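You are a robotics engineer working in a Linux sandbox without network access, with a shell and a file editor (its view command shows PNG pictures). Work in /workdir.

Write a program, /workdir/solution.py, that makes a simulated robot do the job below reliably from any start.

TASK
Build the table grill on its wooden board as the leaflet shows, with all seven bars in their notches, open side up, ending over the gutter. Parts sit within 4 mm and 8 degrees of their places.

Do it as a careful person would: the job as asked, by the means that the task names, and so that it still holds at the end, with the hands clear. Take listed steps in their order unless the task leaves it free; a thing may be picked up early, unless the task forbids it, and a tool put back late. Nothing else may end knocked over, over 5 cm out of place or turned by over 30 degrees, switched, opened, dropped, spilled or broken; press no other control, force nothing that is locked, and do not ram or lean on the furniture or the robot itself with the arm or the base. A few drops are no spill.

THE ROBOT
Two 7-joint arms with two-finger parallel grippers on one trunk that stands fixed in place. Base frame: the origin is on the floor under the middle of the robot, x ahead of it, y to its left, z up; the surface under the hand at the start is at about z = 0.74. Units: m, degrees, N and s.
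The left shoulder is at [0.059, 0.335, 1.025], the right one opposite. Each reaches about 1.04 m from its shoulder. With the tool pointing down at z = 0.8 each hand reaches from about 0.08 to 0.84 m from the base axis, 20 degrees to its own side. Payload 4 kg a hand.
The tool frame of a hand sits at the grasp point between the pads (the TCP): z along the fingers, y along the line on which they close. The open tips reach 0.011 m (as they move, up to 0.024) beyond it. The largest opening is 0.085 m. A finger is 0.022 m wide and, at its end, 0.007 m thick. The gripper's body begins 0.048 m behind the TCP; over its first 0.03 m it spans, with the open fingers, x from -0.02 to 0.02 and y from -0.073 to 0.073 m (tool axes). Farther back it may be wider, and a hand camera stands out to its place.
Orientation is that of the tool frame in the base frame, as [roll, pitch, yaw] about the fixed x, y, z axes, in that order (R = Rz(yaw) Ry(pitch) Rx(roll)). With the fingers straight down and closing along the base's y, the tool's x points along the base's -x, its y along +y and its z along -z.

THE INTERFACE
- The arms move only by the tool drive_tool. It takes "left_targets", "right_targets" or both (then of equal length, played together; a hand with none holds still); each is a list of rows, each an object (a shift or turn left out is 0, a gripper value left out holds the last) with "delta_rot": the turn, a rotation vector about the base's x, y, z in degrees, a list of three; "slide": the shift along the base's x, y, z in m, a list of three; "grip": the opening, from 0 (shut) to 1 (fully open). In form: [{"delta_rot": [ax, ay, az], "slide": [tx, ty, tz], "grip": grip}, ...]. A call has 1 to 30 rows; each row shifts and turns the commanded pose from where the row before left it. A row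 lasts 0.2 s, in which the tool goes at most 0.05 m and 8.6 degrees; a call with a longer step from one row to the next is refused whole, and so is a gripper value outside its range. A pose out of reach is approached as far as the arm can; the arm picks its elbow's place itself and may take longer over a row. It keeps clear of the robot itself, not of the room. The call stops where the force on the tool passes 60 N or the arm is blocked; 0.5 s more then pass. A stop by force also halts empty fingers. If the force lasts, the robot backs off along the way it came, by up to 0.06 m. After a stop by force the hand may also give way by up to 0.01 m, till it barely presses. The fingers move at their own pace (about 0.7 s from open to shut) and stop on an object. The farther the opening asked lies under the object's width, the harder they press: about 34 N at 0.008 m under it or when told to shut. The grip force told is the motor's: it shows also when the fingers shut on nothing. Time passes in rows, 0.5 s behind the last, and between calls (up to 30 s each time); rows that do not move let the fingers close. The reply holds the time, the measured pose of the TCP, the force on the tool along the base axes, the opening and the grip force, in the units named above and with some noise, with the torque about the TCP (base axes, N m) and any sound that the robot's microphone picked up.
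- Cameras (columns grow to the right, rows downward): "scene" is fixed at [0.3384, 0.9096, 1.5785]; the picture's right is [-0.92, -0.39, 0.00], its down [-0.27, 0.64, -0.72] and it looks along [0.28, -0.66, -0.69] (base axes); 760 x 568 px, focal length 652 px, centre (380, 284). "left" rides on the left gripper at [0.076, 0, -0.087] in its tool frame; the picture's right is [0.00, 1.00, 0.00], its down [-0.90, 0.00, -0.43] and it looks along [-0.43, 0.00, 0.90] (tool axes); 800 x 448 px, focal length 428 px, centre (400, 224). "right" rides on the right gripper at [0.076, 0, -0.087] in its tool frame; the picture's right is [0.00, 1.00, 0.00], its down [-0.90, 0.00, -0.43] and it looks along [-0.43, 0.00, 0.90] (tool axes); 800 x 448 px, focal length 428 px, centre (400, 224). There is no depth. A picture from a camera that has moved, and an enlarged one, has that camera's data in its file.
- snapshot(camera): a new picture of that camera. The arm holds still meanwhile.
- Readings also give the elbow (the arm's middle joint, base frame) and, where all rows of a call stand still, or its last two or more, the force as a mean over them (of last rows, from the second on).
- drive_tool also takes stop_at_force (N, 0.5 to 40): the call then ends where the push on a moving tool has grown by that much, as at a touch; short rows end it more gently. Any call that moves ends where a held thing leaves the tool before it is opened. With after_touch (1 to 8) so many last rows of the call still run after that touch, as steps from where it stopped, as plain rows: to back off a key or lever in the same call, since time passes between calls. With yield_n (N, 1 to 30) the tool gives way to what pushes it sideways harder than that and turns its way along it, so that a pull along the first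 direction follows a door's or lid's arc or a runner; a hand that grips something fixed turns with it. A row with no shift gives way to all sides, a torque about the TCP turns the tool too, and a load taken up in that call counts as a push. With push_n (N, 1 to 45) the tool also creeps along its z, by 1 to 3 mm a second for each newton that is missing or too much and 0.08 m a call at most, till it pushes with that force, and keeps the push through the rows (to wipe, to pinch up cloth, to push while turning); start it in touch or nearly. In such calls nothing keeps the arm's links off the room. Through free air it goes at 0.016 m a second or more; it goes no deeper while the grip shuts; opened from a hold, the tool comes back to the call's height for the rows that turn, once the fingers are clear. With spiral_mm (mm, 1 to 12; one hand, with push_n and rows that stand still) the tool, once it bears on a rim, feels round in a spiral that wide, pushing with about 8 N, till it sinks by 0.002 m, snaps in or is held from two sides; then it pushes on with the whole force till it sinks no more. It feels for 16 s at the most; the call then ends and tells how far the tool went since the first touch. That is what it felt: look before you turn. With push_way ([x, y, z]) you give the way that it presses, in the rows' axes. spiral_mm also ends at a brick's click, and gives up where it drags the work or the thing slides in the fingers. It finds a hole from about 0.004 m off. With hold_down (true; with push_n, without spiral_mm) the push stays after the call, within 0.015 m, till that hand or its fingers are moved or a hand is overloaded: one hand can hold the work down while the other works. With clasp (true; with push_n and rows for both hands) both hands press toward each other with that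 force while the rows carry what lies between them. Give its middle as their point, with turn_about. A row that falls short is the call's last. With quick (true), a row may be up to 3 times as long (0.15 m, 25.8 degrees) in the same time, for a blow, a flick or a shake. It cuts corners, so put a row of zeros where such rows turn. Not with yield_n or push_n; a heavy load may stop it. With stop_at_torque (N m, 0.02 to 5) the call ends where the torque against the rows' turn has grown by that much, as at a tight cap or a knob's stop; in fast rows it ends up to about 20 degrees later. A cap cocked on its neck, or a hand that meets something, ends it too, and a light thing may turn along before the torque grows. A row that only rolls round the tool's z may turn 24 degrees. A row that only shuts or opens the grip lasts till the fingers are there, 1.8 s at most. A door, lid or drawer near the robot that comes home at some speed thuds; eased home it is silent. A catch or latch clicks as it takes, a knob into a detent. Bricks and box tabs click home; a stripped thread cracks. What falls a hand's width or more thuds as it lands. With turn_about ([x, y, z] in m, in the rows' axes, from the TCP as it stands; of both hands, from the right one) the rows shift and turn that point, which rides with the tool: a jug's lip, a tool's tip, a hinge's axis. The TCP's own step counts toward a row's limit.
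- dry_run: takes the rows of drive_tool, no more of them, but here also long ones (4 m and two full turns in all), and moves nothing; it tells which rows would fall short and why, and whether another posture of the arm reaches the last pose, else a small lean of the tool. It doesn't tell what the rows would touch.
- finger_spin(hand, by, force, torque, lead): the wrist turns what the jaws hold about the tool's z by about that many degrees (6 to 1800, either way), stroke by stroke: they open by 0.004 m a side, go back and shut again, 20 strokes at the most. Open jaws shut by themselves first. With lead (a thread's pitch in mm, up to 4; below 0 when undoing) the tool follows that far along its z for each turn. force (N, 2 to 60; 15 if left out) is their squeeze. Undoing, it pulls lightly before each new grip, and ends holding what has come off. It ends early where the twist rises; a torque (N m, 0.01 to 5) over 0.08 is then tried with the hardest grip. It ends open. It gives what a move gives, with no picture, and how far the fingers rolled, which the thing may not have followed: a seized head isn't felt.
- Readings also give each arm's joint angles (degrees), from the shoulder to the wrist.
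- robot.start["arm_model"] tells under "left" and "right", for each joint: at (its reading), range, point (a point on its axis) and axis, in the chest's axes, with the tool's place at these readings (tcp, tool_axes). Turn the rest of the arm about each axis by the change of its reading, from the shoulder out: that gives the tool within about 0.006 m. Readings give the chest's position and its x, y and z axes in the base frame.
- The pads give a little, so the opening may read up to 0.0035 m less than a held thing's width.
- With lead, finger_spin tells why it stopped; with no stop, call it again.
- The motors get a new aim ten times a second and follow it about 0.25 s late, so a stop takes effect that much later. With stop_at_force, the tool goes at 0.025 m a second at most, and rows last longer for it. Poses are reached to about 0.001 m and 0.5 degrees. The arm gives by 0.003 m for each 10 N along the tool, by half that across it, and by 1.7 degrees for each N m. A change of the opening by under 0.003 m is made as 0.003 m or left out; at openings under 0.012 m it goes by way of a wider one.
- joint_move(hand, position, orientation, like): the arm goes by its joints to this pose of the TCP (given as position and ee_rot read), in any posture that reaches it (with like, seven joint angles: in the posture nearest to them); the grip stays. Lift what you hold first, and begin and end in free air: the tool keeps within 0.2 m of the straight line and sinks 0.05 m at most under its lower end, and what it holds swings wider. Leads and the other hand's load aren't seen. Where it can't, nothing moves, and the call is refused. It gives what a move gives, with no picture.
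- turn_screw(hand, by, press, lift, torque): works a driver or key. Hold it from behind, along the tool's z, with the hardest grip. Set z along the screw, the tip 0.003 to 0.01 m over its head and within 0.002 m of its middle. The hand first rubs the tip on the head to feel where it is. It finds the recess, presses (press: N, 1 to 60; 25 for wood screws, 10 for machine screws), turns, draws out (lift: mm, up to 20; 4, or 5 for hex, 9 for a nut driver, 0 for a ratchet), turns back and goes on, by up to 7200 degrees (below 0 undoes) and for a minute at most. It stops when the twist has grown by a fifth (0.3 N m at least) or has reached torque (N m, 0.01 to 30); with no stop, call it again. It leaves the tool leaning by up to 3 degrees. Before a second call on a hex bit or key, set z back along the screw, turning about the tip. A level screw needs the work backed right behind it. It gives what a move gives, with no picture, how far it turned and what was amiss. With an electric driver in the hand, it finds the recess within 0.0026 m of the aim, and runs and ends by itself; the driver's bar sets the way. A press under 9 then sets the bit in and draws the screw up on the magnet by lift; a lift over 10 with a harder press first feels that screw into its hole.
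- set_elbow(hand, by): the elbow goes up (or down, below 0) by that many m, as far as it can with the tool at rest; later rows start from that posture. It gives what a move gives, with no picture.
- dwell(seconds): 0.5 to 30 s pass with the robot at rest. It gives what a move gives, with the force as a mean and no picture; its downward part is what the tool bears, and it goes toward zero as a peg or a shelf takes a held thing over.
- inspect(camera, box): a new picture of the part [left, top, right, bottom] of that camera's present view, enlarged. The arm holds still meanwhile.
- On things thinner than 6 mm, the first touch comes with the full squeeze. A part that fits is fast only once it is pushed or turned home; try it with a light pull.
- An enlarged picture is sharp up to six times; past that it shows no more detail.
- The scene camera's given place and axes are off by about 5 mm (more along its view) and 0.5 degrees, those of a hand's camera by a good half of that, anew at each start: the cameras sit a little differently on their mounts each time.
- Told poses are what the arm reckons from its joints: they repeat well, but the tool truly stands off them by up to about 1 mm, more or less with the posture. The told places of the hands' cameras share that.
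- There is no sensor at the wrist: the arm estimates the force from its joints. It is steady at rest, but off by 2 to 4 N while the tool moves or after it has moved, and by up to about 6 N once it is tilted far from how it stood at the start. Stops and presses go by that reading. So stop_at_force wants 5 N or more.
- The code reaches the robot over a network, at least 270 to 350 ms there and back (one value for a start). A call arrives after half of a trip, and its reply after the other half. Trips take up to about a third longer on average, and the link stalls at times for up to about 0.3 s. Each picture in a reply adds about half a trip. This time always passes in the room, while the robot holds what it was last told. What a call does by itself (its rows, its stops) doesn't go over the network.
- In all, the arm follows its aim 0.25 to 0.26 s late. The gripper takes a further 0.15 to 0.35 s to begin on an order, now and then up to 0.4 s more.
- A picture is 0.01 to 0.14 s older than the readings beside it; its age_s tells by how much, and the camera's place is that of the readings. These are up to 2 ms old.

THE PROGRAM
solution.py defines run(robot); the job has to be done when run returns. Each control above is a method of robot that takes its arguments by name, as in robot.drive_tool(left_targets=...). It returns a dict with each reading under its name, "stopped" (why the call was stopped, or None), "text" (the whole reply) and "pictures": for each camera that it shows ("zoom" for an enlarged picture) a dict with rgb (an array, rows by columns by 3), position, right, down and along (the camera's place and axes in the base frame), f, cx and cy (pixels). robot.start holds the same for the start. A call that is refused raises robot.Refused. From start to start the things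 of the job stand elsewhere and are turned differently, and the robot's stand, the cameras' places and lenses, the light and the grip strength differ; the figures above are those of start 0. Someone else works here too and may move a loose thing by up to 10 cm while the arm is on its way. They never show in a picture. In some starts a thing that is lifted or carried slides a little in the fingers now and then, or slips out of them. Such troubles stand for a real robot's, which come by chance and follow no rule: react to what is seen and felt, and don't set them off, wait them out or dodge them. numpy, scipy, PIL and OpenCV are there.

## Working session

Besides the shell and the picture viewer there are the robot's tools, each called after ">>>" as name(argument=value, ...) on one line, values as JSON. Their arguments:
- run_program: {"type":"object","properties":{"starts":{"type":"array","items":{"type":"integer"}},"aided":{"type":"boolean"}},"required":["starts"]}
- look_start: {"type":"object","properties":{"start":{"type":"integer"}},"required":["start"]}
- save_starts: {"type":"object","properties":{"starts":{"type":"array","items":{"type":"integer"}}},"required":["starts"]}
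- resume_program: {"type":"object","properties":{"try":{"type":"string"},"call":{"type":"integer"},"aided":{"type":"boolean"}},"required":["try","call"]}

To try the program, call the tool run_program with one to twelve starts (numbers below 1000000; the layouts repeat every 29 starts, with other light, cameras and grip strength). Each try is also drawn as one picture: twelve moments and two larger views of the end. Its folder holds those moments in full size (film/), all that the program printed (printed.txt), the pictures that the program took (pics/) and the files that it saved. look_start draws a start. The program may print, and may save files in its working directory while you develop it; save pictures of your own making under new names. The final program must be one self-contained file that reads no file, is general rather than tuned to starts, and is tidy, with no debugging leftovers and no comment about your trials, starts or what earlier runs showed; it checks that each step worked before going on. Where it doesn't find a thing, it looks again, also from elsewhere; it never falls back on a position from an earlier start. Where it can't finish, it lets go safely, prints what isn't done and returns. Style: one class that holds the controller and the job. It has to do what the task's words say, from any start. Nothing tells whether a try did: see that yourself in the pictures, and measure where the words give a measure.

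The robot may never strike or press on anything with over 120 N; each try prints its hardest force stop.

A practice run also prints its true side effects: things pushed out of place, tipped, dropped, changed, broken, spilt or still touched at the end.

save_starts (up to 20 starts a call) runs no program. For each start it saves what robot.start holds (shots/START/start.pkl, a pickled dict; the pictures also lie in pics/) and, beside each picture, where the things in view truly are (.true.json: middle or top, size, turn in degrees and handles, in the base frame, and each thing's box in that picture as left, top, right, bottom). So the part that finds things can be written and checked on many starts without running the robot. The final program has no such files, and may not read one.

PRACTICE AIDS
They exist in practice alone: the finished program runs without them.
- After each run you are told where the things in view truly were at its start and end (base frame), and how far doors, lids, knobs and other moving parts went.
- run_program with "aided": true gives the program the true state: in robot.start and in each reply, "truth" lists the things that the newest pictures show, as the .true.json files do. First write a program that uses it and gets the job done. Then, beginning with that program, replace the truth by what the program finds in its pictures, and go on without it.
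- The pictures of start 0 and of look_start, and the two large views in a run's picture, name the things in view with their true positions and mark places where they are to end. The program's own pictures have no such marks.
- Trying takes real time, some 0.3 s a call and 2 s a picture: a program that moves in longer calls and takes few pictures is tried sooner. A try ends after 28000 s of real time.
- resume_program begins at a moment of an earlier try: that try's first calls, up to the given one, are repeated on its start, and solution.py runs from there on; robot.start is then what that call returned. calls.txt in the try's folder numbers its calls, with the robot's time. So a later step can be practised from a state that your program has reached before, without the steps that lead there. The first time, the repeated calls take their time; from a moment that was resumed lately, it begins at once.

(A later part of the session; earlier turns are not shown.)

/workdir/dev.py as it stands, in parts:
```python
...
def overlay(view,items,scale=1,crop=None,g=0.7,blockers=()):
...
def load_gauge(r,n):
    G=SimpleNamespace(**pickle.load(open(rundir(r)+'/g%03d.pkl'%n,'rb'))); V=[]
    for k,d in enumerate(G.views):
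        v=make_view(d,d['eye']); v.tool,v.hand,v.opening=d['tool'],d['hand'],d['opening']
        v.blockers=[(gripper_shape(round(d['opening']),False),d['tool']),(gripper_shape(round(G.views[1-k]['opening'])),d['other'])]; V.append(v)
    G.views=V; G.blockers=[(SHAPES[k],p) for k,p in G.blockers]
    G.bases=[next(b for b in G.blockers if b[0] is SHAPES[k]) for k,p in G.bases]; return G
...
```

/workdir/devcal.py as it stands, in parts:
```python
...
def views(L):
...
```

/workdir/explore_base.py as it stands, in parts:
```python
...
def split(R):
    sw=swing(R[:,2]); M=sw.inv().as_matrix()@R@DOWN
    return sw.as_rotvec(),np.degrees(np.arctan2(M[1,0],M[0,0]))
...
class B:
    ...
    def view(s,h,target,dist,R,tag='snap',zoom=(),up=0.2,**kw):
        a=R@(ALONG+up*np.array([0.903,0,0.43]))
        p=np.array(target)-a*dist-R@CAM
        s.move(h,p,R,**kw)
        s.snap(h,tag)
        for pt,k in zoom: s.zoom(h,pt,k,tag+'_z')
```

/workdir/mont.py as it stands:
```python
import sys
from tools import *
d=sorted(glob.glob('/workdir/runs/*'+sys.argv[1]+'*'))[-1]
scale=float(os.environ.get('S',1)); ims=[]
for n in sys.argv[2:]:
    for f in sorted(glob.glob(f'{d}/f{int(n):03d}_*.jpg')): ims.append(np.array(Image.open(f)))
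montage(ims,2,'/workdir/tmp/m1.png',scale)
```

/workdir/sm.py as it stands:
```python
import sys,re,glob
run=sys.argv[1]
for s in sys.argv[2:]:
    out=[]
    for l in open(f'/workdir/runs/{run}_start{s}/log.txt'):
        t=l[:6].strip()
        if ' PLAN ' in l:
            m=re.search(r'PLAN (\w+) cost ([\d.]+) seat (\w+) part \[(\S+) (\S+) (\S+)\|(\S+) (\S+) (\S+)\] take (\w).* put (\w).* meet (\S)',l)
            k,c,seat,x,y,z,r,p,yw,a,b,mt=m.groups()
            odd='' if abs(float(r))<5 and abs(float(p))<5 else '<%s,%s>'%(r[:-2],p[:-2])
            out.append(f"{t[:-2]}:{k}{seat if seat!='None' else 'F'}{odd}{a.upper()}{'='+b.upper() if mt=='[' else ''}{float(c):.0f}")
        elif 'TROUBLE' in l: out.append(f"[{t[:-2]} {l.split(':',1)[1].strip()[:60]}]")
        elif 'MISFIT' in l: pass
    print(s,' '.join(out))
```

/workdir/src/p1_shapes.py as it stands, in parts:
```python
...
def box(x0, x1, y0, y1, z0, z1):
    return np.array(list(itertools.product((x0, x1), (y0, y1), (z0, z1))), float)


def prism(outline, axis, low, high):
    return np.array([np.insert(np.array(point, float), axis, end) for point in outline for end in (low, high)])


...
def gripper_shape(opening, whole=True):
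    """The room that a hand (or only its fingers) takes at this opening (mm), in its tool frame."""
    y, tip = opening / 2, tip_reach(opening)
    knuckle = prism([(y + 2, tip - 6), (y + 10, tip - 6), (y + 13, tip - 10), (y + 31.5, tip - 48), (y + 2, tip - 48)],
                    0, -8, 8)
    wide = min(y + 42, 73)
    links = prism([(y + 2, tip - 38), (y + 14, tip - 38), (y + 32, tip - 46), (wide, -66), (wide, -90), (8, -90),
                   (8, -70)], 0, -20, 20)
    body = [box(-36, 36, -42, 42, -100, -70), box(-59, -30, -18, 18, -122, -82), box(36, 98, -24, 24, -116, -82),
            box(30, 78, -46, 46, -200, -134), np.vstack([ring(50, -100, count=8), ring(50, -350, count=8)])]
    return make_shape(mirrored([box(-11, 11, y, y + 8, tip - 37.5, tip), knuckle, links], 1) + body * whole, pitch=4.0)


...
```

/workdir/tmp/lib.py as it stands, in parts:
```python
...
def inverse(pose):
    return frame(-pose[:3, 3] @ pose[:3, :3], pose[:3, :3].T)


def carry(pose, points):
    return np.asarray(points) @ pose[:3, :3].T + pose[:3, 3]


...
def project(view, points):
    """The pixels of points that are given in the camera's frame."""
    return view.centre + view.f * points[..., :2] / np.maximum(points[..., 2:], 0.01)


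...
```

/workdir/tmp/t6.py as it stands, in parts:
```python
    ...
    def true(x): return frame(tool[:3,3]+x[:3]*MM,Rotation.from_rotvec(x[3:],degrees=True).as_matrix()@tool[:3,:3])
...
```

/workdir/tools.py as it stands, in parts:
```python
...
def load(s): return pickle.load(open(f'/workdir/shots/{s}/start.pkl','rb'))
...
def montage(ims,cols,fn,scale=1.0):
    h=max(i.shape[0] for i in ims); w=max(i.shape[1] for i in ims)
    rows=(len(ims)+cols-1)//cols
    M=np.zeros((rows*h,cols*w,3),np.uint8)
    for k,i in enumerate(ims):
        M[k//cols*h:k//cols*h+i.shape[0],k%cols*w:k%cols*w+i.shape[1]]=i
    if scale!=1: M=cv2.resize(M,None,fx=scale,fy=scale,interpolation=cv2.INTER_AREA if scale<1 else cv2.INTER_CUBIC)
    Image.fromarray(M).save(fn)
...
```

```bash
cd /workdir; python3 - <<'EOF'
import json,glob,collections
c=collections.Counter()
for s in range(15):
    for t in json.load(open(f'/workdir/shots/{s}/pics/000_scene.true.json'))['things']: c[t['name'],t['tilt']]+=1
print(c)
EOF
./lg 014 0 305 372 230 | cut -c1-200; echo; ./lg 014 2 305 337 300
```

```text
Counter({('steel channel bar', 0): 90, ('steel grill leg', 0): 59, ('notched rail', 0): 30, ('wooden grill board', 0): 15, ('black fire pan', 0): 15, ('brown ember pan', 0): 15, ('brass grease gutter', 0): 15, ('steel grill leg', 90): 1})
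 305.8 drive l [602.2 127.3 900.8|-179.5 -0.4 -71.4] n7 err (-0.6 -0.1 -2|0 0 0) w 14.7 F [ 0.8 0.8 -0.4] 
 305.8 fit#30 ember free q 0.76 w 0.70 base 0.70 (-0.1 0.4 -0.1|0.2 0.2 0) TRUE(-0 -1 0 h-1)
 305.8 MISFIT ember [0.4 0.4] [-0.1 0.4 -0.1|0.2 0.2 0]
 305.8 PLAN gutter cost 4.2 seat 0 part [805.6 -42.8 740|0 0 91] take right [789.9 -50.4 774.6|167.3 -19.5 95.4] 2.5 22.5 put right [542.5 98.9 866|180 -20 108.7] 14.5 meet False held [-5.1 11.7 35.4|
 305.8 PICK
 305.8 PARK
 319 drive l [554.2 484.4 1151.5|163.9 22.4 83.5] n34 err (1.2 -0.5 -0.5|0.2 -0.1 -0.2) w 85.1 F [-1. -0.8 -0.5] q [-29 27 9 58 -32 97 -53] 
 328.7 drive r [789.4 -50.1 843.9|167.3 -19.3 95.1] n39 err (-0.5 0.3 -0.7|-0.2 0 -0.2) w 45.1 F [ 2.5 -1.5 0.8] q [ 8 69 -29 35 12 62 74] 
 328.7 fit#31 gutter q 0.82 w 0.75 (-0.8 -3.9 0|0 0 0.4) [804.8 -46.7 740|0 0 91.5] TRUE(1 4 0 h0)
 330.9 drive r [789.7 -50.1 843.9|167.3 -19.2 95.1] w 22.4 F [ 2.4 -2.1 0.1] 
 333.1 drive r [789.3 -54.2 814.1|167.1 -19.6 95.7] n6 err (0.2 0.2 -0.5|0.1 -0.1 -0.1) w 22.4 F [ 1.8 -0.6 2.2] 10 
 335.7 drive r [789 -54.3 775.6|167.1 -19.6 95.7] n8 err (-0.1 0.1 1|0.1 -0.1 -0.1) w 22.4 F [ 0.3 -1.8 3.5] 10 
 337 drive r [788.8 -54.2 774.7|167.1 -19.7 95.7] n1 err (-0.2 0.1 0.1|0.1 0 0) w 22.4 F [-0.2 -2. 2.4] 
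 338.4 drive r [788.8 -54.3 774.7|167.1 -19.6 96.3] w 3.2 F [ 0.5 -2.2 0.4] 
 340.2 drive r [788.8 -54.2 804.6|167.1 -19.6 96.2] n4 err (0 0.1 -0.1|0 0 -0.1) w 2.8 F [ 2.4 -1.9 -1.3] 
 340.2 PLACE
 344.8 drive r [542.3 98.4 910.9|-179.7 -20.2 108.3] n18 err (-0.2 -0.5 -0.1|0.1 0.3 -0.3) w 2.8 F [ 0.2 -1.6 1.9] q [ 18 53 -33 60 7 66 67] 
 344.8 fit#32 gutter held q 0.71 w 0.67 base 0.66 (0.7 0.3 1.4|0.4 -1.5 -0.4) TRUE(0 3 1 h-6)
 344.8 held [-4.8 11.9 36.8|179.6 21.5 179.4] goal [543.6 98.9 867.7|179.7 -21.7 108.2]
 349 drive r [543.5 99.9 887.2|178.9 -21.4 108.9] n5 err (-0.1 1 4.5|0 -0.8 0.4) w 3.2 F [-1. -2.7 8.1] 
 349 fit#33 gutter held q 0.64 w 0.56 base 0.67 (0 -0.1 0.1|-0.9 -0.7 0.5) TRUE(-3 -0 1 h-1)
 349 held [-5.2 12.1 36.6|-179.5 22.2 -179.7] goal [542.1 96.6 866.4|-179.4 -22.1 108.9]
 352.4 drive r [543 97.7 888|-179.5 -22.1 108.8] n1 err (0.9 1.1 0.8|0.2 -0.1 -0.2) w 3.2 F [ 1.1 -0.4 8.1] 
 353.6 drive r [541.2 94.6 881.6|-178.8 -22.3 108.5] n1 err (-0.9 -2 -5.6|0 0.7 0) w 2.8 F [ 0.3 -2.6 0.3] 
 355.1 drive r [542.2 96.3 887.6|-178.8 -22.3 108.5] n2 err (0.1 -0.3 0.4|0 0.5 0) w 2.8 F [ 0.8 -2.7 -0.6] 
 358.2 drive r [543.2 96.3 870.8|-179.5 -22.4 108.9] n13 err (1 0 7.4|0.3 -0.6 0.1) w 2.8 F [ 2. -3. 4.3] 7 STOP stopped in row 1 q [ 16 56 -34 63 7 60 70] 
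 358.2 fit#34 gutter held q 0.69 w 0.58 base 0.66 (0 0 -0.1|0 0.1 0) TRUE(-1 2 0 h10)
 358.2 held [-5.1 12.2 36.5|-179.5 22.1 -179.7] goal [542.1 96.1 866.2|-179.4 -22 108.8]
 358.2 MISFIT gutter [1.2 5.5] [-0.1 1.2 4.7|0.1 0.4 0]
 361.8 drive r [541.3 96.5 881.3|-179 -21.9 108.6] n2 err (-0.8 0.4 0.1|-0.2 0.4 -0.1) w 2.8 F [ 0.5 -1.5 -0.7] 
 361.8 fit#35 gutter held q 0.68 w 0.59 base 0.66 (-0.3 -0.2 -0.2|0 0.5 0) TRUE(-1 3 -0 h8)
 361.8 held [-5.3 12 36.3|-179.5 21.6 -179.6] goal [541.9 97.1 865.9|-179.4 -21.5 108.9]
 365.1 drive r [542.1 96.9 880.9|-179.5 -21.4 108.9] n1 err (0.2 -0.2 -0.4|-0.3 -0.1 0.1) w 2.8 F [-1. -1.9 0.6] 
 367.8 drive r [541.9 97.5 871.1|-179.7 -21.9 108.8] n10 err (-0.2 0.6 8.2|0.5 0 -0.2) w 2.8 F [ 0.1 -3. 1.8] 7 STOP stopped in row 9 q [ 17 55 -34 63 7 60 70] 
 367.8 fit#36 gutter held q 0.72 w 0.60 base 0.63 (0 -0.2 0.1|0.2 -0.2 0) TRUE(-0 2 0 h11)
 367.8 held [-5.3 11.7 36.5|-179.7 21.8 -179.7] goal [542 96.8 866.3|-179.7 -21.7 108.8]
 367.8 MISFIT gutter [0.8 5.3] [-0.8 0.2 4.9|0 0.2 0]
 371.3 drive r [542.3 96.5 880.8|-179.7 -21.3 108.9] n2 err (0.3 -0.3 -0.5|-0.4 -0.2 0.1) w 2.8 F [ 1.7 -2.3 -0.6] 
 371.3 fit#37 gutter held q 0.71 w 0.65 base 0.64 (-0.2 -0.1 -0.3|0 0.7 -0.1) TRUE(-0 3 0 h7)
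 371.3 held [-5.2 11.7 36.3|-179.8 21.1 -179.8] goal [541.9 97.5 865.9|-179.7 -20.9 108.7]

 305.1 drive l [548 -14 901.7|-179.8 0.3 -89.6] n6 err (-0.1 0.5 -1.9|0 0 0) w 14.8 F [ 0. 0.9 -1. ] 
 305.1 fit#30 ember free q 0.74 w 0.63 base 0.70 (0.3 0 -0.1|0.2 0.1 -0.2) TRUE(0 0 0 h-1)
 305.1 MISFIT ember [0.5 0.4] [0.3 0 -0.1|0.2 0.1 -0.2]
 305.1 PLAN gutter cost 2.5 seat 0 part [735.4 -13.2 740|0 0 92] take right [723.9 -20.9 775|180 -20 92] 2.5 10.5 put right [482.4 -21.8 866|180 -20 90.5] 14.5 meet False held [-5.1 11.7 35.4|180 20 180] cpu 4.5
 305.1 PICK
 305.1 PARK
 320.8 drive l [529.7 331.5 1152.2|169 23.6 85.6] n37 err (0.9 0 0.1|-0.1 0.3 0) w 85 F [-0.2 0.8 2.3] q [ 5 18 32 73 -35 93 -63] 
 330 drive r [723.5 -20.6 894.3|-179.7 -20 91.8] n37 err (-0.4 0.3 -0.7|0 0.3 -0.1) w 44.9 F [ 0.2 0.1 -0.4] q [ 16 66 -7 26 -13 83 75] 
 330 fit#31 gutter q 0.80 w 0.71 (0.4 0.5 0|0 0 0.3) [735.7 -12.7 740|0 0 92.3] TRUE(1 -0 0 h0)
 332.4 drive r [723.4 -20.4 894.5|-179.7 -20 91.8] w 10.9 F [ 0.2 0.2 -0.2] 
 336.3 drive r [725.9 -20.7 834.3|180 -20.1 92.1] n16 err (1.6 -0.3 19.3|0.1 0 -0.2) w 10.9 F [ 1.7 0.8 -0.8] 10 STOP stopped in row 1 q [ 16 68 -5 32 -16 75 78] 
 336.3 TROUBLE in pick : the hand met something on its way to the gutter
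 336.3 BACK_OFF
```

```bash
cd /workdir; python3 - <<'EOF'
p=open('src/p1_shapes.py').read()
a=p.index("    wide = min(y + 42, 73)"); b=p.index("    body = [box(-36")
p=p[:a]+'''    swing = 0.8 * (1 - opening / 85) - 0.12
    joint = np.array([30.6 + 31.7 * np.cos(swing), -83.6 + 31.7 * np.sin(swing)])
    links = prism([(y + 2, tip - 38), (y + 14, tip - 38), (y + 31.5, tip - 48), joint + (5, 5), joint + (7, -2), joint + (3, -7),
                   (36, -92), (8, -92), (8, -70)], 0, -8, 8)
    inner = prism([(y + 2, tip - 38), (y + 14, tip - 38), (y + 14, tip - 48), (24, -80), (8, -80), (8, -70)], 0, -20, 20)
'''+p[b:]
p=p.replace("knuckle, links], 1)","knuckle, links, inner], 1)")
open('src/p1_shapes.py','w').write(p)
EOF
cat > tmp/t14.py <<'EOF'
from dev import *
ims=[]
for r,n in (('014_start0',33),('014_start0',30),('014_start0',4),('014_start6',50)):
    try: G=load_gauge(r,n)
    except Exception as e: G=load_gauge(r,n+1)
    v=G.views[1]; v.blockers=[]; a=G.views[0]
    w=SimpleNamespace(**vars(v)); im=overlay(w,[(gripper_shape(round(a.opening)),a.tool)],2)
    c=project(v,carry(inverse(v.eye)@a.tool,np.array([0,0,-.04])))*2; x,y=c.astype(int)
    ims.append(im[max(y-250,0):max(y-250,0)+500,max(x-350,0):max(x-350,0)+700]); print(a.opening,c)
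montage(ims,2,'tmp/m1.png',1)
EOF
./py tmp/t14.py
```

```text
3.2 [588.3263 861.355 ]
14.7 [830.5825 750.1048]
18.9 [560.2302 326.3159]
3.9 [758.9464 847.5469]
```

View /workdir/tmp/m1.png

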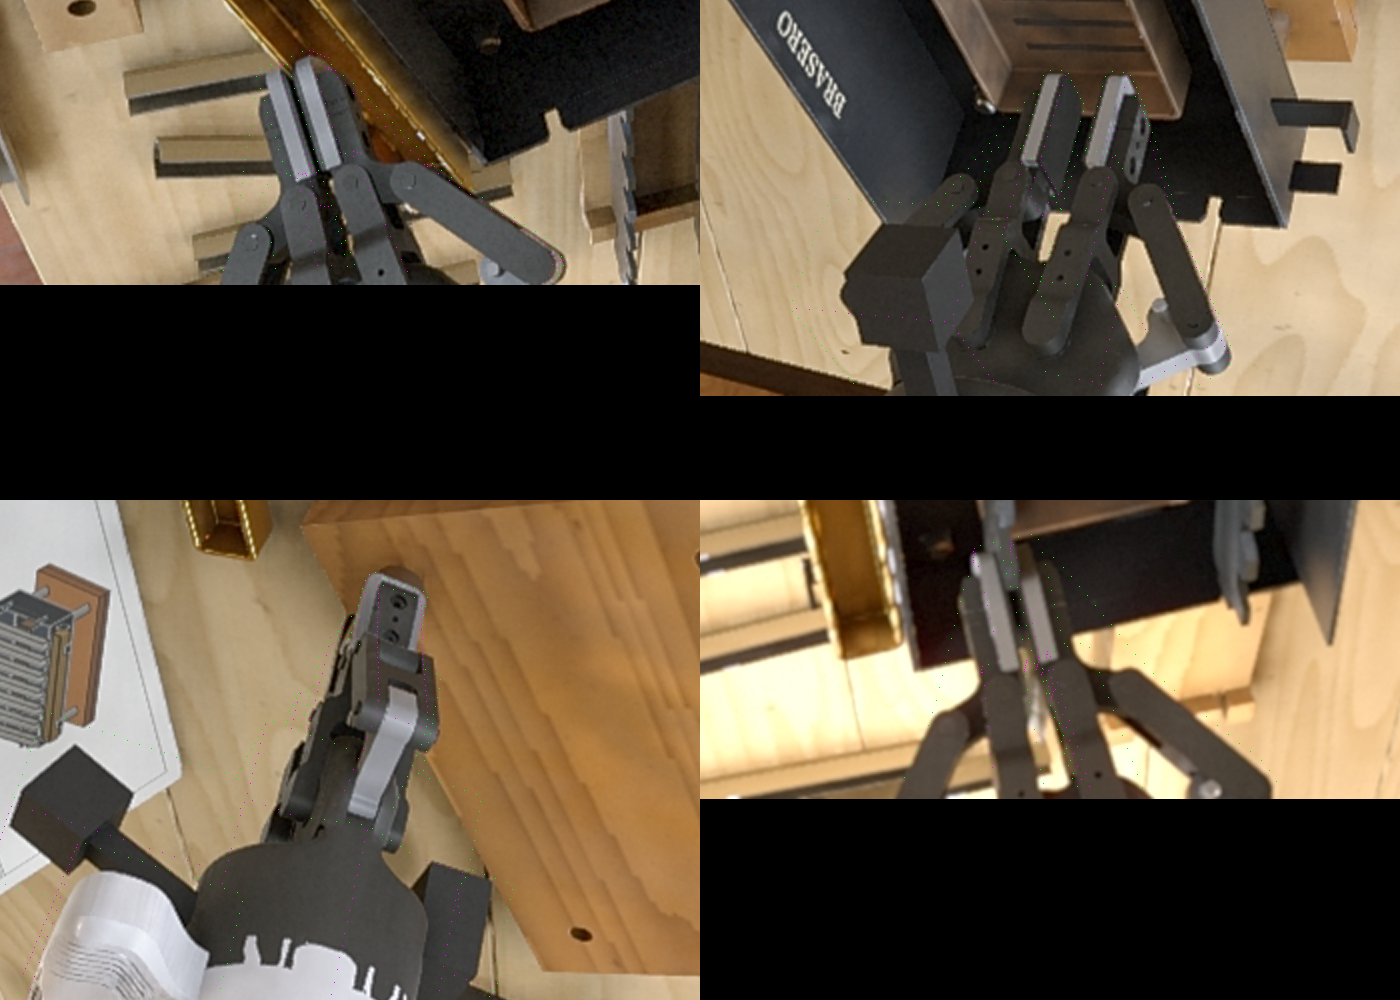

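```bash
cd /workdir; sed -i 's/(36, -92), (8, -92), (8, -70)\], 0, -8, 8)/(36, -92), (8, -92), (8, -70)], 0, -14, 14)/' src/p1_shapes.py; cat >> dev.py <<'EOF'
def silhouette(view,shape,pose,im,scale=1,col=(0,255,0)):
    for pc in shape.pieces:
        P=carry(inverse(view.eye)@pose,pc)
        if P[:,2].min()>.02: cv2.polylines(im,[cv2.convexHull(np.rint((project(view,P)+.5)*scale-.5).astype(np.int32))],True,col)
    return im
EOF
cat > tmp/t14.py <<'EOF'
from dev import *
ims=[]
for r,n in (('014_start0',33),('014_start0',30),('014_start0',4),('014_start6',50)):
    try: G=load_gauge(r,n)
    except Exception as e: G=load_gauge(r,n+1)
    v=G.views[1]; a=G.views[0]; im=silhouette(v,gripper_shape(round(a.opening)),a.tool,overlay(v,[],1.5),1.5)
    c=project(v,carry(inverse(v.eye)@a.tool,np.array([0,0,-.04])))*1.5; x,y=c.astype(int); y=min(max(y-170,0),672-340)
    ims.append(im[y:y+340,max(x-260,0):max(x-260,0)+520])
montage(ims,2,'tmp/m1.png',1)
EOF
./py tmp/t14.py
```

```text
(no output)
```

View /workdir/tmp/m1.png

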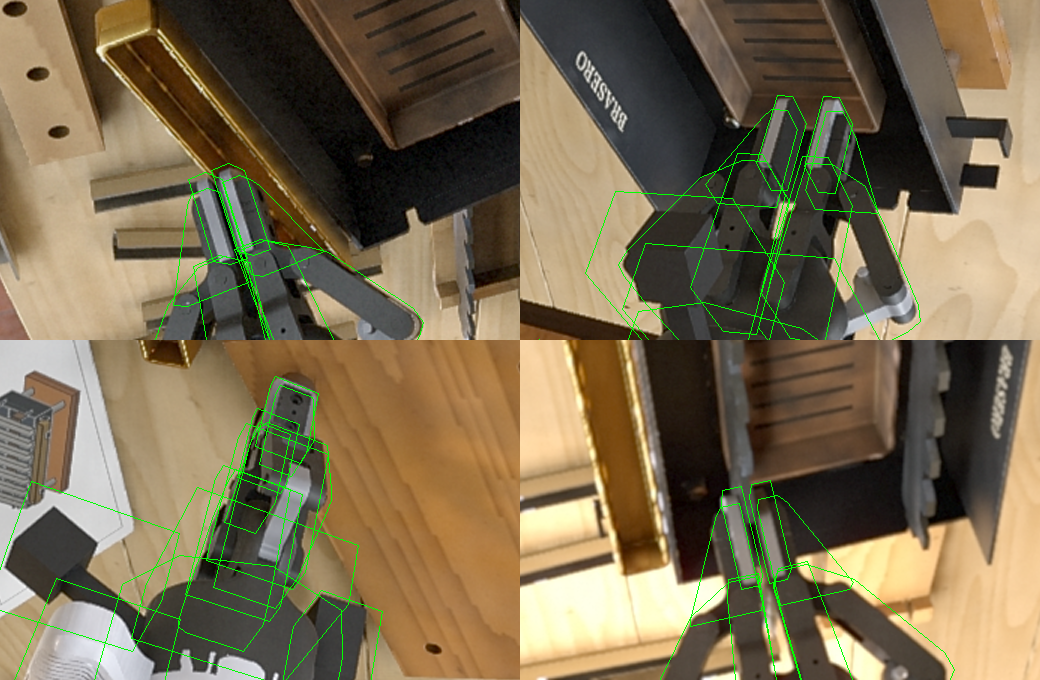

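```bash
cd /workdir; ./lg 014 6 176 182 200; grep "thing leg" runs/014_start6/log.txt; ./lg 014 7 566 576 200; grep "thing bar" runs/014_start7/log.txt | tail -7;  grep "thing leg" runs/014_start5/log.txt; grep "fit#" runs/014_start5/log.txt | tail -2; ./lg 014 0 725 730 420;  ./lg 014 3 405 418 200
```

```text
 176.3 drive l [589.2 135.6 790.4|180 0 -15] n1 err (-0.6 0.2 0.6|0 0 0) w 38.6 F [ 0.9 -2.1 0.3] 
 178 drive l [589.2 135.5 790.5|180 0 -15] w 18.7 F [ 0.8 -2.1 0.3] 
 179.8 drive l [589.7 135.9 819.8|-179.9 0 -15] n4 err (0.5 0.4 -0.7|0.1 0 0) w 18.7 F [ 1.3 -1.2 -0.9] 
 179.8 PLACE
 181.3 BACK_OFF
  23.0    thing leg [624.8 223.7 772.0|0.0 0.0 0.1] None 0.45
  23.0    thing leg [509.7 418.8 772.0|0.0 0.0 0.1] None 0.36
  23.0    thing leg [589.1 135.6 772.0|0.0 0.0 0.1] None 0.35
  23.0    thing leg [705.6 -117.5 772.0|0.0 0.0 0.2] None 0.33
 199.3    thing leg [766.0 159.2 784.0|0.0 0.0 -89.2] 1 0.45
 199.3    thing leg [768.8 -50.8 784.0|0.0 0.0 -89.2] 3 0.33
 199.3    thing leg [509.9 419.1 772.0|0.0 0.0 0.1] None 0.39
 199.3    thing leg [588.0 137.8 772.0|0.0 0.0 0.2] None 0.35
 567.5 drive l [816 -115.3 806|180 -50.1 -67.6] n7 err (0.2 0.2 0.2|-0.1 0 0.2) w 36.4 F [ 0.6 -0.2 1.7] 10 
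 570.3 drive l [816 -115.4 765.5|179.9 -50 -68.1] n9 err (0.2 0.1 -0.3|0 0.1 -0.4) w 36.4 F [0.9 2. 1.8] 10 q [ 14 83 -21 32 -31 40 77] 
 571.5 drive l [815.9 -115.4 765.6|179.9 -50 -67.6] n1 err (-0.1 0 0.1|0 0 0.1) w 36.4 F [1. 1.7 1.5] 
 573.1 drive l [815.9 -115.4 765.3|180 -50 -67.6] w 16.1 F [0.8 2. 1.5] 
 575 BACK_OFF
 594.4    thing bar [571.1 -150.7 756.0|180.0 0.0 166.3] None 0.43
 594.4    thing bar [533.8 -215.9 748.0|90.0 0.0 178.4] None 0.43
 594.4    thing bar [826.2 -140.4 740.0|0.0 0.0 112.6] None 0.41
 594.4    thing bar [552.2 -43.7 748.0|90.0 0.0 178.0] None 0.40
 594.4    thing bar [563.6 -261.8 756.0|180.0 0.0 171.5] None 0.40
 594.4    thing bar [687.8 -397.2 756.0|180.0 0.0 127.7] None 0.31
 594.4    thing bar [469.2 -368.4 756.0|180.0 0.0 118.7] None 0.13
  23.0    thing leg [422.2 64.4 772.0|0.0 0.0 -0.2] None 0.58
  23.0    thing leg [647.9 -139.0 772.0|0.0 0.0 0.0] None 0.53
  23.0    thing leg [645.1 249.0 772.0|0.0 0.0 -0.1] None 0.51
  23.0    thing leg [402.4 324.1 772.0|0.0 0.0 0.1] None 0.07
 199.9    thing leg [574.5 -62.8 784.0|0.0 0.0 -85.1] 2 0.58
 199.9    thing leg [694.1 -52.5 784.0|0.0 0.0 -85.1] 3 0.53
 199.9    thing leg [676.1 156.7 784.0|0.0 0.0 -85.1] 1 0.51
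 199.9    thing leg [395.6 -320.6 772.0|0.0 0.0 0.0] None 0.07
 251.2    thing leg [574.4 -63.0 784.0|0.0 0.0 -85.1] 2 0.58
 251.2    thing leg [694.0 -52.7 784.0|0.0 0.0 -85.1] 3 0.53
 251.2    thing leg [676.0 156.5 784.0|0.0 0.0 -85.1] 1 0.51
 251.2    thing leg [502.7 106.8 749.5|-126.3 90.0 0.0] None 0.24
 289.6    thing leg [573.9 -62.8 784.0|0.0 0.0 -85.3] 2 0.58
 289.6    thing leg [693.5 -53.0 784.0|0.0 0.0 -85.3] 3 0.53
 289.6    thing leg [676.3 156.3 784.0|0.0 0.0 -85.3] 1 0.51
 179.2   fit#16 leg q 0.21 w 0.09 (-8.8 5.6 0.0|0.0 0.0 0.0) [393.6 329.8 772.0|0.0 0.0 0.1] TRUE(109 -223 -23 h-38)
 230.3   fit#17 leg q 0.06 w 0.00 (5.8 1.5 0.0|0.0 0.0 0.0) [401.4 -319.1 772.0|0.0 0.0 0.0] TRUE(173 257 12 h-0)
 727.2 drive l [604.7 240.1 1108.2|-179.1 10.2 18.8] n20 err (52.1 -244.7 -43.8|21 5.3 -69) w 84.7 F [-0.2 -0.3 0.4] q [ 6 47 -6 25 0 118 -29] SHORT:clock: 727.2
 728.3 drive l [599.3 241.9 1119.4|-179.7 9.6 18.7] n13 err (46.7 -242.9 -32.6|21.2 4.4 -68.8) w 84.7 F [-0.7 -0.1 0.7] q [ 7 45 1 27 -5 118 -27] SHORT:clock: 728.3
 729.4 drive l [597.9 242.8 1129.6|179.9 8.6 19.1] n13 err (45.3 -242 -22.4|21.7 3.5 -68.2) w 84.7 F [-0.3 1.3 -0.2] q [ 7 44 1 27 -5 117 -28] SHORT:clock: 729.4
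 729.4 TROUBLE in travel : the left hand does not get to its place
 729.4 BACK_OFF
 729.4 SURVEY
 405.3 drive l [538.5 -0.1 880.5|179.8 -30.6 -89.6] n1 err (-0.2 -0.7 0|0 0 0) w 2.9 F [-1.2 -1.8 5.3] 
 406.9 drive l [538.8 0 880.6|179.8 -30.5 -89.6] n10 err (0.3 0.1 19.9|0.1 0 0) w 2.9 F [-0.9 -1.6 2.1] 7 STOP stopped in row 4 q [ 2 44 -30 90 -12 39 76] 
 406.9 fit#40 gutter held q 0.78 w 0.71 base 0.64 (-0.1 0 -0.1|-0.1 -0.1 0) TRUE(-0 -1 -1 h-0)
 406.9 held [-8.2 11.5 33.7|-179.9 31.1 -179.9] goal [537.1 0.1 863.9|-179.9 -31.1 -89.7]
 406.9 MISFIT gutter [ 1.7 17.8] [-0.2 1.6 16.6|0.2 -0.6 179.9]
 410.4 drive l [538.7 0.7 880.4|-179.8 -31.3 -89.5] n1 err (1.6 0.6 1.5|-0.2 -0.1 0.2) w 2.9 F [-1. -3.4 4.4] 
 410.4 fit#41 gutter held q 0.74 w 0.68 base 0.63 (-0.1 0 0|-0.4 0.1 0.1) TRUE(-0 -1 -1 h4)
 410.4 held [-8.4 11.7 33.6|-179.4 31 -179.6] goal [537.1 0 863.9|-179.5 -31 -89.7]
 413.9 drive l [538.1 0.9 880.3|-179.4 -31.3 -89.4] n1 err (2.5 0.9 -0.1|0 -0.3 0.3) w 2.9 F [ 2.6 -3.2 3.5] 
 415.2 drive l [535.7 0.9 880.4|-179.4 -31.2 -89.3] n1 err (0.1 0.9 0.1|0.1 0 0.1) w 2.9 F [ 3.5 -0.6 4.2] 
 416.6 drive l [532.1 -1.1 878.1|-179.9 -31.2 -90] n1 err (-3.6 -1.1 -2.3|0 0.4 -0.5) w 2.9 F [-0.2 -0.5 -0.7] 
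 416.6 TROUBLE in settle : the left hand does not get to its place
 416.6 BACK_OFF
```

```bash
cd /workdir; ./py mont.py 014_start0 31 35; python3 -c "
from PIL import Image; print(Image.open('/workdir/tmp/m1.png').size)"
```

```text
(1600, 896)
```

View /workdir/tmp/m1.png

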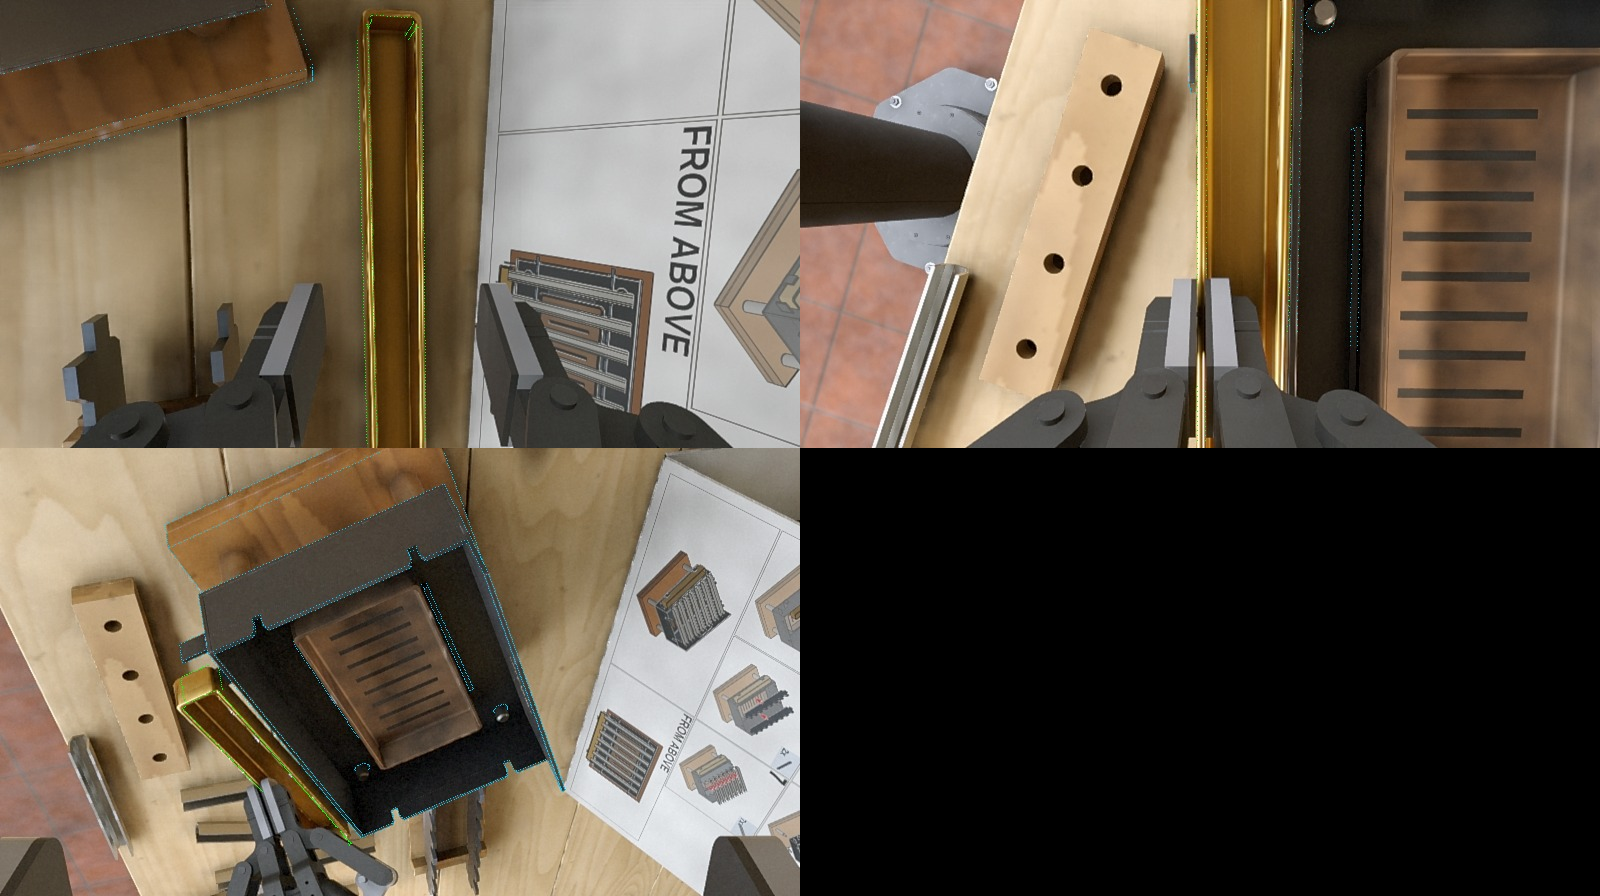

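```bash
cd /workdir; cat > big.py <<'EOF'
import sys,re,glob,numpy as np
for d in sorted(glob.glob('/workdir/runs/%s_*'%sys.argv[1])):
    for l in open(d+'/log.txt'):
        m=re.search(r'fit#(\d+) (\w+) (held|free|)\s*q (\S+) w (\S+) (?:base (\S+) )?\((.*?)\|(.*?)\).*?TRUE\((.*?) h(.*?)\)',l)
        if m:
            st=np.array(m[7].split(),float); ro=np.array(m[8].split(),float); tr=np.array(m[9].split(),float)
            if 2.5<abs(tr).max()<30 or abs(st).max()>3.5 or abs(ro).max()>3: print(d[-4:].split('t')[-1],l[:6].strip(),m[1],m[2],m[3],m[4],m[5],'(%s|%s)'%(m[7],m[8]),'T',m[9],'h',m[10])
EOF
python3 big.py 014 | grep -v "^0 .* gutter\|^11 .* gutter\|^12 .* gutter" | head -60; grep -h MISFIT runs/014_start{0,6,7}/log.txt | grep -v leg | awk '{print $3,$4,$5,$6}' | tr '\n' ';' | cut -c1-1500
```

```text
0 108.7 7 leg held 0.72 0.66 (-0.2 0.5 19.4|-2.2 -0.1 0.0) T -0 -0 -0 h 1
0 684.6 64 bar held 0.61 0.49 (3.9 0.2 0.5|-0.7 -0.1 -0.1) T -55 -289 -164 h -1
0 918.3 75 bar  0.59 0.53 (0.4 0.5 0.1|1.8 -4.4 0.4) T -0 0 1 h 4
0 1088.7 82 bar held 0.56 0.34 (0.1 0.1 1.3|-0.8 0.1 -0.6) T 1 1 3 h 0
0 1187.3 87 bar  0.51 0.26 (2.3 -1.2 0.0|0.0 0.0 -0.3) T -3 -1 0 h 0
12 282.7 27 ember held 0.64 0.55 (0.7 0.0 -0.2|-0.5 -0.1 0.1) T 3 1 -0 h -1
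5 179.2 16 leg  0.21 0.09 (-8.8 5.6 0.0|0.0 0.0 0.0) T 109 -223 -23 h -38
5 230.3 17 leg  0.06 0.00 (5.8 1.5 0.0|0.0 0.0 0.0) T 173 257 12 h -0
6 104.9 9 leg free 0.53 0.49 (-0.5 0.9 -1.0|-0.3 0.0 -0.0) T 3 -0 1 h -0
6 303.6 26 gutter  0.65 0.56 (0.3 -4.1 0.0|0.0 0.0 0.7) T 2 3 0 h 0
6 452.9 41 gutter free 0.62 0.41 (0.7 -1.1 -0.3|0.3 0.4 0.1) T 3 1 0 h -1
7 316.7 29 ember held 0.68 0.52 (0.0 0.1 -0.1|0.5 -0.0 -0.0) T 3 0 0 h -1
7 329.5 31 gutter  0.57 0.23 (1.1 -0.0 0.0|0.0 0.0 0.3) T -0 -1 -3 h -6
7 646.4 51 bar held 0.86 0.85 (-1.1 -0.1 0.5|0.2 -6.3 0.4) T 0 -0 -0 h 0
7 746.5 57 bar held 0.53 0.46 (-2.3 0.2 2.6|-0.6 -0.5 -0.5) T 1 -3 2 h -0
7 764.9 58 bar held 0.51 0.35 (-0.1 0.0 -0.2|-0.2 1.5 -0.5) T -1 3 2 h 3
pan [0.7 0.3] [-0.2;pan [1. 0.2] [-0.5;ember [0.8 0.4] [0.1;ember [0.4 0.4] [-0.1;gutter [1.2 5.5] [-0.1;gutter [0.8 5.3] [-0.8;gutter [2. 5.5] [-0.8;gutter [1.9 5.4] [-1.8;gutter [2.4 5.3] [-1.9;gutter [1.7 4.8] [1.6;gutter [1.4 3.9] [0.1;gutter [2.3 2.4] [-0.4;gutter [2.5 2.7] [-2.4;rail [1.2 0.5] [0.4;rail [1.3 0.7] [0.2;rail [1.2 1.1] [1.2;rail [0.4 0.2] [0.4;bar [0.9 1.4] [0.7;bar [0.9 1.2] [0.7;bar [1. 0.2] [-0.4;bar [1.1 0.1] [-0.5;bar [1. 1.] [1.0;bar [1.1 0.9] [1.0;bar [1.2 0.9] [1.2;bar [1. 1.] [1.0;pan [0.9 0.7] [0.1;pan [0.8 0.6] [-0.2;ember [0.6 0.3] [-0.5;ember [1. 0.4] [-0.4;gutter [1. 1.6] [-0.5;gutter [1.4 1.1] [0.7;rail [1.1 3.9] [0.0;rail [1. 0.8] [-0.8;rail [0.8 0.8] [-0.5;rail [1. 3.6] [-0.7;rail [0.4 1.1] [-0.3;rail [0.8 1. ];bar [0.8 0.3] [-0.5;bar [0.6 0.4] [-0.1;pan [1.3 0.9] [-0.3;pan [1.2 0.2] [-0.0;ember [2.4 0.7] [-0.6;ember [0.7 0.4] [-0.4;gutter [0.6 1.4] [-0.4;gutter [2.6 1.1] [0.4;rail [1.2 0.4] [-0.8;rail [0.8 0.3] [-0.7;rail [ 3.1 11.6];rail [0.6 0.8] [-0.0;rail [0.4 0.6] [0.1;bar [0.6 0.1] [-0.0;bar [0.4 0.1] [-0.1;
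```

```bash
cd /workdir; ./lg 014 0 98 116 190; echo; ./lg 014 7 632 647 190; echo;  ./lg 014 7 455 487 190 | grep -v "held \["
```

```text
 99 drive l [478.2 283.3 790.5|179.9 0.1 0.1] n1 err (0 0.6 0.1|0 0 0) w 38.8 F [0.8 1.8 0. ] 
 100.2 drive l [478.8 282.2 790.3|179.9 0.1 0.1] n1 err (0.6 -0.5 -0.2|0 0 0) w 38.8 F [ 0.8 1.9 -1.1] 
 101.4 drive l [477.5 282.1 790.4|179.9 0.1 0.1] n1 err (-0.6 -0.1 0.1|0 0 0) w 38.8 F [ 1.4 1.9 -1.4] 
 103.2 drive l [477.5 282.1 790.4|179.9 0.1 0.1] w 18.9 F [ 1.5 2.3 -1.1] 
 105.1 drive l [477.8 282.5 820.3|179.8 0.1 0.1] n4 err (0.3 0.4 -0.1|-0.1 0 0) w 19.2 F [ 0.7 0.3 -1.9] 
 105.1 PLACE
 108.7 drive l [662.7 258 847.5|-179.8 0.1 -71.6] n13 err (-0.1 0 0.1|0.2 -0.2 -0.3) w 19.2 F [-0.7 0.3 -1.8] q [ -8 54 -32 65 28 68 48] 
 108.7 fit#7 leg held q 0.72 w 0.66 base 0.72 (-0.2 0.5 19.4|-2.2 -0.1 0) TRUE(-0 -0 -0 h1)
 108.7 held [-0.2 0.7 37.7|-177.8 0.1 -180] goal [662 257.5 821.3|-177.8 0 -71.3]
 111.8 drive l [661.9 257.4 836.5|-177.7 -0.1 -71.1] n2 err (-0.1 -0.1 0.2|0 -0.1 0.2) w 19.2 F [-0.2 -0.2 -1.7] 
 111.8 fit#8 leg held q 0.64 w 0.52 base 0.73 (-0.1 0 0.1|-0.1 0.2 0) TRUE(-1 -1 0 h1)
 111.8 held [-0.2 0.7 37.9|-177.6 -0.1 -180] goal [662.1 257.3 821.6|-177.7 0.1 -71.3]

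 633.8 drive l [815.1 -112 805.6|-179.6 -49.9 -67.3] n6 err (-0.3 0 -0.2|0.2 -0.2 0.3) w 36 F [-0.1 1.1 1.8] 10 
 636.4 drive l [814.5 -112.2 765.2|179.9 -49.9 -67.4] n8 err (-0.9 -0.2 -0.6|0.1 0.1 -0.2) w 36 F [0.8 1.8 2.8] 10 
 637.6 drive l [815.2 -111.5 765|179.9 -49.9 -67.4] n1 err (-0.2 0.7 -0.2|0 0 0) w 36 F [0.8 1.3 2.1] 
 639.2 drive l [815.9 -111.7 765.6|179.9 -49.9 -67.4] w 16.1 F [0.3 1.8 1.8] 
 641 drive l [815.5 -111.7 795.6|179.9 -49.9 -67.4] n4 err (-0.4 0 0|0 0 0) w 16.1 F [ 1.7 -0.1 0.8] 
 641 PLACE
 646.4 drive l [554.5 252.4 931.6|-179.9 -50.2 1.1] n21 err (0.4 -0.2 0.8|0.1 -0.2 -0.2) w 16.1 F [1.4 0.9 2.1] q [ 10 21 -10 136 -36 -31 21] 
 646.4 fit#51 bar held q 0.86 w 0.85 base 0.68 (-1.1 -0.1 0.5|0.2 -6.3 0.4) TRUE(0 -0 -0 h0)
 646.4 held [-4.5 -0.2 39.5|179.7 56.3 -179.9] goal [552.6 252.3 885.9|179.4 -56.4 2.1]

 457.1 drive r [686.6 -185.3 863.3|180 -20.2 90.6] w 24.5 F [ 0.2 2.5 -1.5] 
 459.5 drive r [687.5 -183.6 832.3|179.8 -19.8 90.7] n7 err (0.1 -0.1 -0.6|-0.2 -0.2 0.2) w 24.5 F [ 0.5 3.1 -0.8] 10 
 462.1 drive r [687.5 -183.7 793.2|179.9 -19.8 90.2] n8 err (0.1 -0.2 0.3|-0.2 -0.1 -0.2) w 24.5 F [-0.7 0.1 -0.6] 10 
 463.7 drive r [687.5 -183.7 793.5|-179.9 -20.2 90.2] w 3.8 F [0.7 0.8 0. ] 
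 465.6 drive r [687.7 -183.5 824.1|-179.9 -20 90.1] n4 err (0.2 0.2 0.6|-0.2 0 -0.1) w 3.8 F [ 0.5 1.4 -2.4] 
 465.6 PLACE
 470.2 drive r [640.6 130.6 923.2|173.8 -19.8 93.5] n18 err (0.2 -0.3 -0.5|-0.1 0.2 -0.1) w 3.8 F [ 1.3 3.2 -4. ] q [ 25 58 -25 43 8 66 54] 
 470.2 fit#38 rail held q 0.52 w 0.33 base 0.68 (-0.2 0 0.6|0.6 -0.3 0.1) TRUE(0 0 0 h-1)
 474.6 drive r [639.8 130 894.9|173 -20 93.8] n5 err (-0.1 -0.3 0.3|-0.2 0 -0.1) w 3.8 F [ 1.4 3.4 -1.6] 
 474.6 fit#39 rail held q 0.64 w 0.38 base 0.69 (0 0 0.2|0 -0.2 0.1) TRUE(-0 1 0 h-1)
 478.1 drive r [639.6 130.8 894.9|172.7 -20.6 93.9] n1 err (-0.2 0 0|0.2 -0.2 0) w 3.8 F [ 2. 2.9 -1.9] 
 481.2 drive r [640.1 131.2 879.5|172.6 -20.5 94] n10 err (0.5 0.4 3.1|-0.1 -0.1 0.1) w 3.8 F [-1.4 2.1 1.7] 7 q [ 24 59 -25 50 9 57 55] 
 481.2 fit#40 rail held q 0.65 w 0.43 base 0.69 (0 0 0|0.1 -0.3 -0.1) TRUE(1 -1 0 h-1)
 481.2 MISFIT rail [1.2 0.4] [-0.8 1.5 0.2|-6.2 0.1 179.9]
 485.3 drive r [640.1 131.1 879.6|172.8 -20.5 93.9] w 10.9 F [-0.7 3.1 -1.6] 
```

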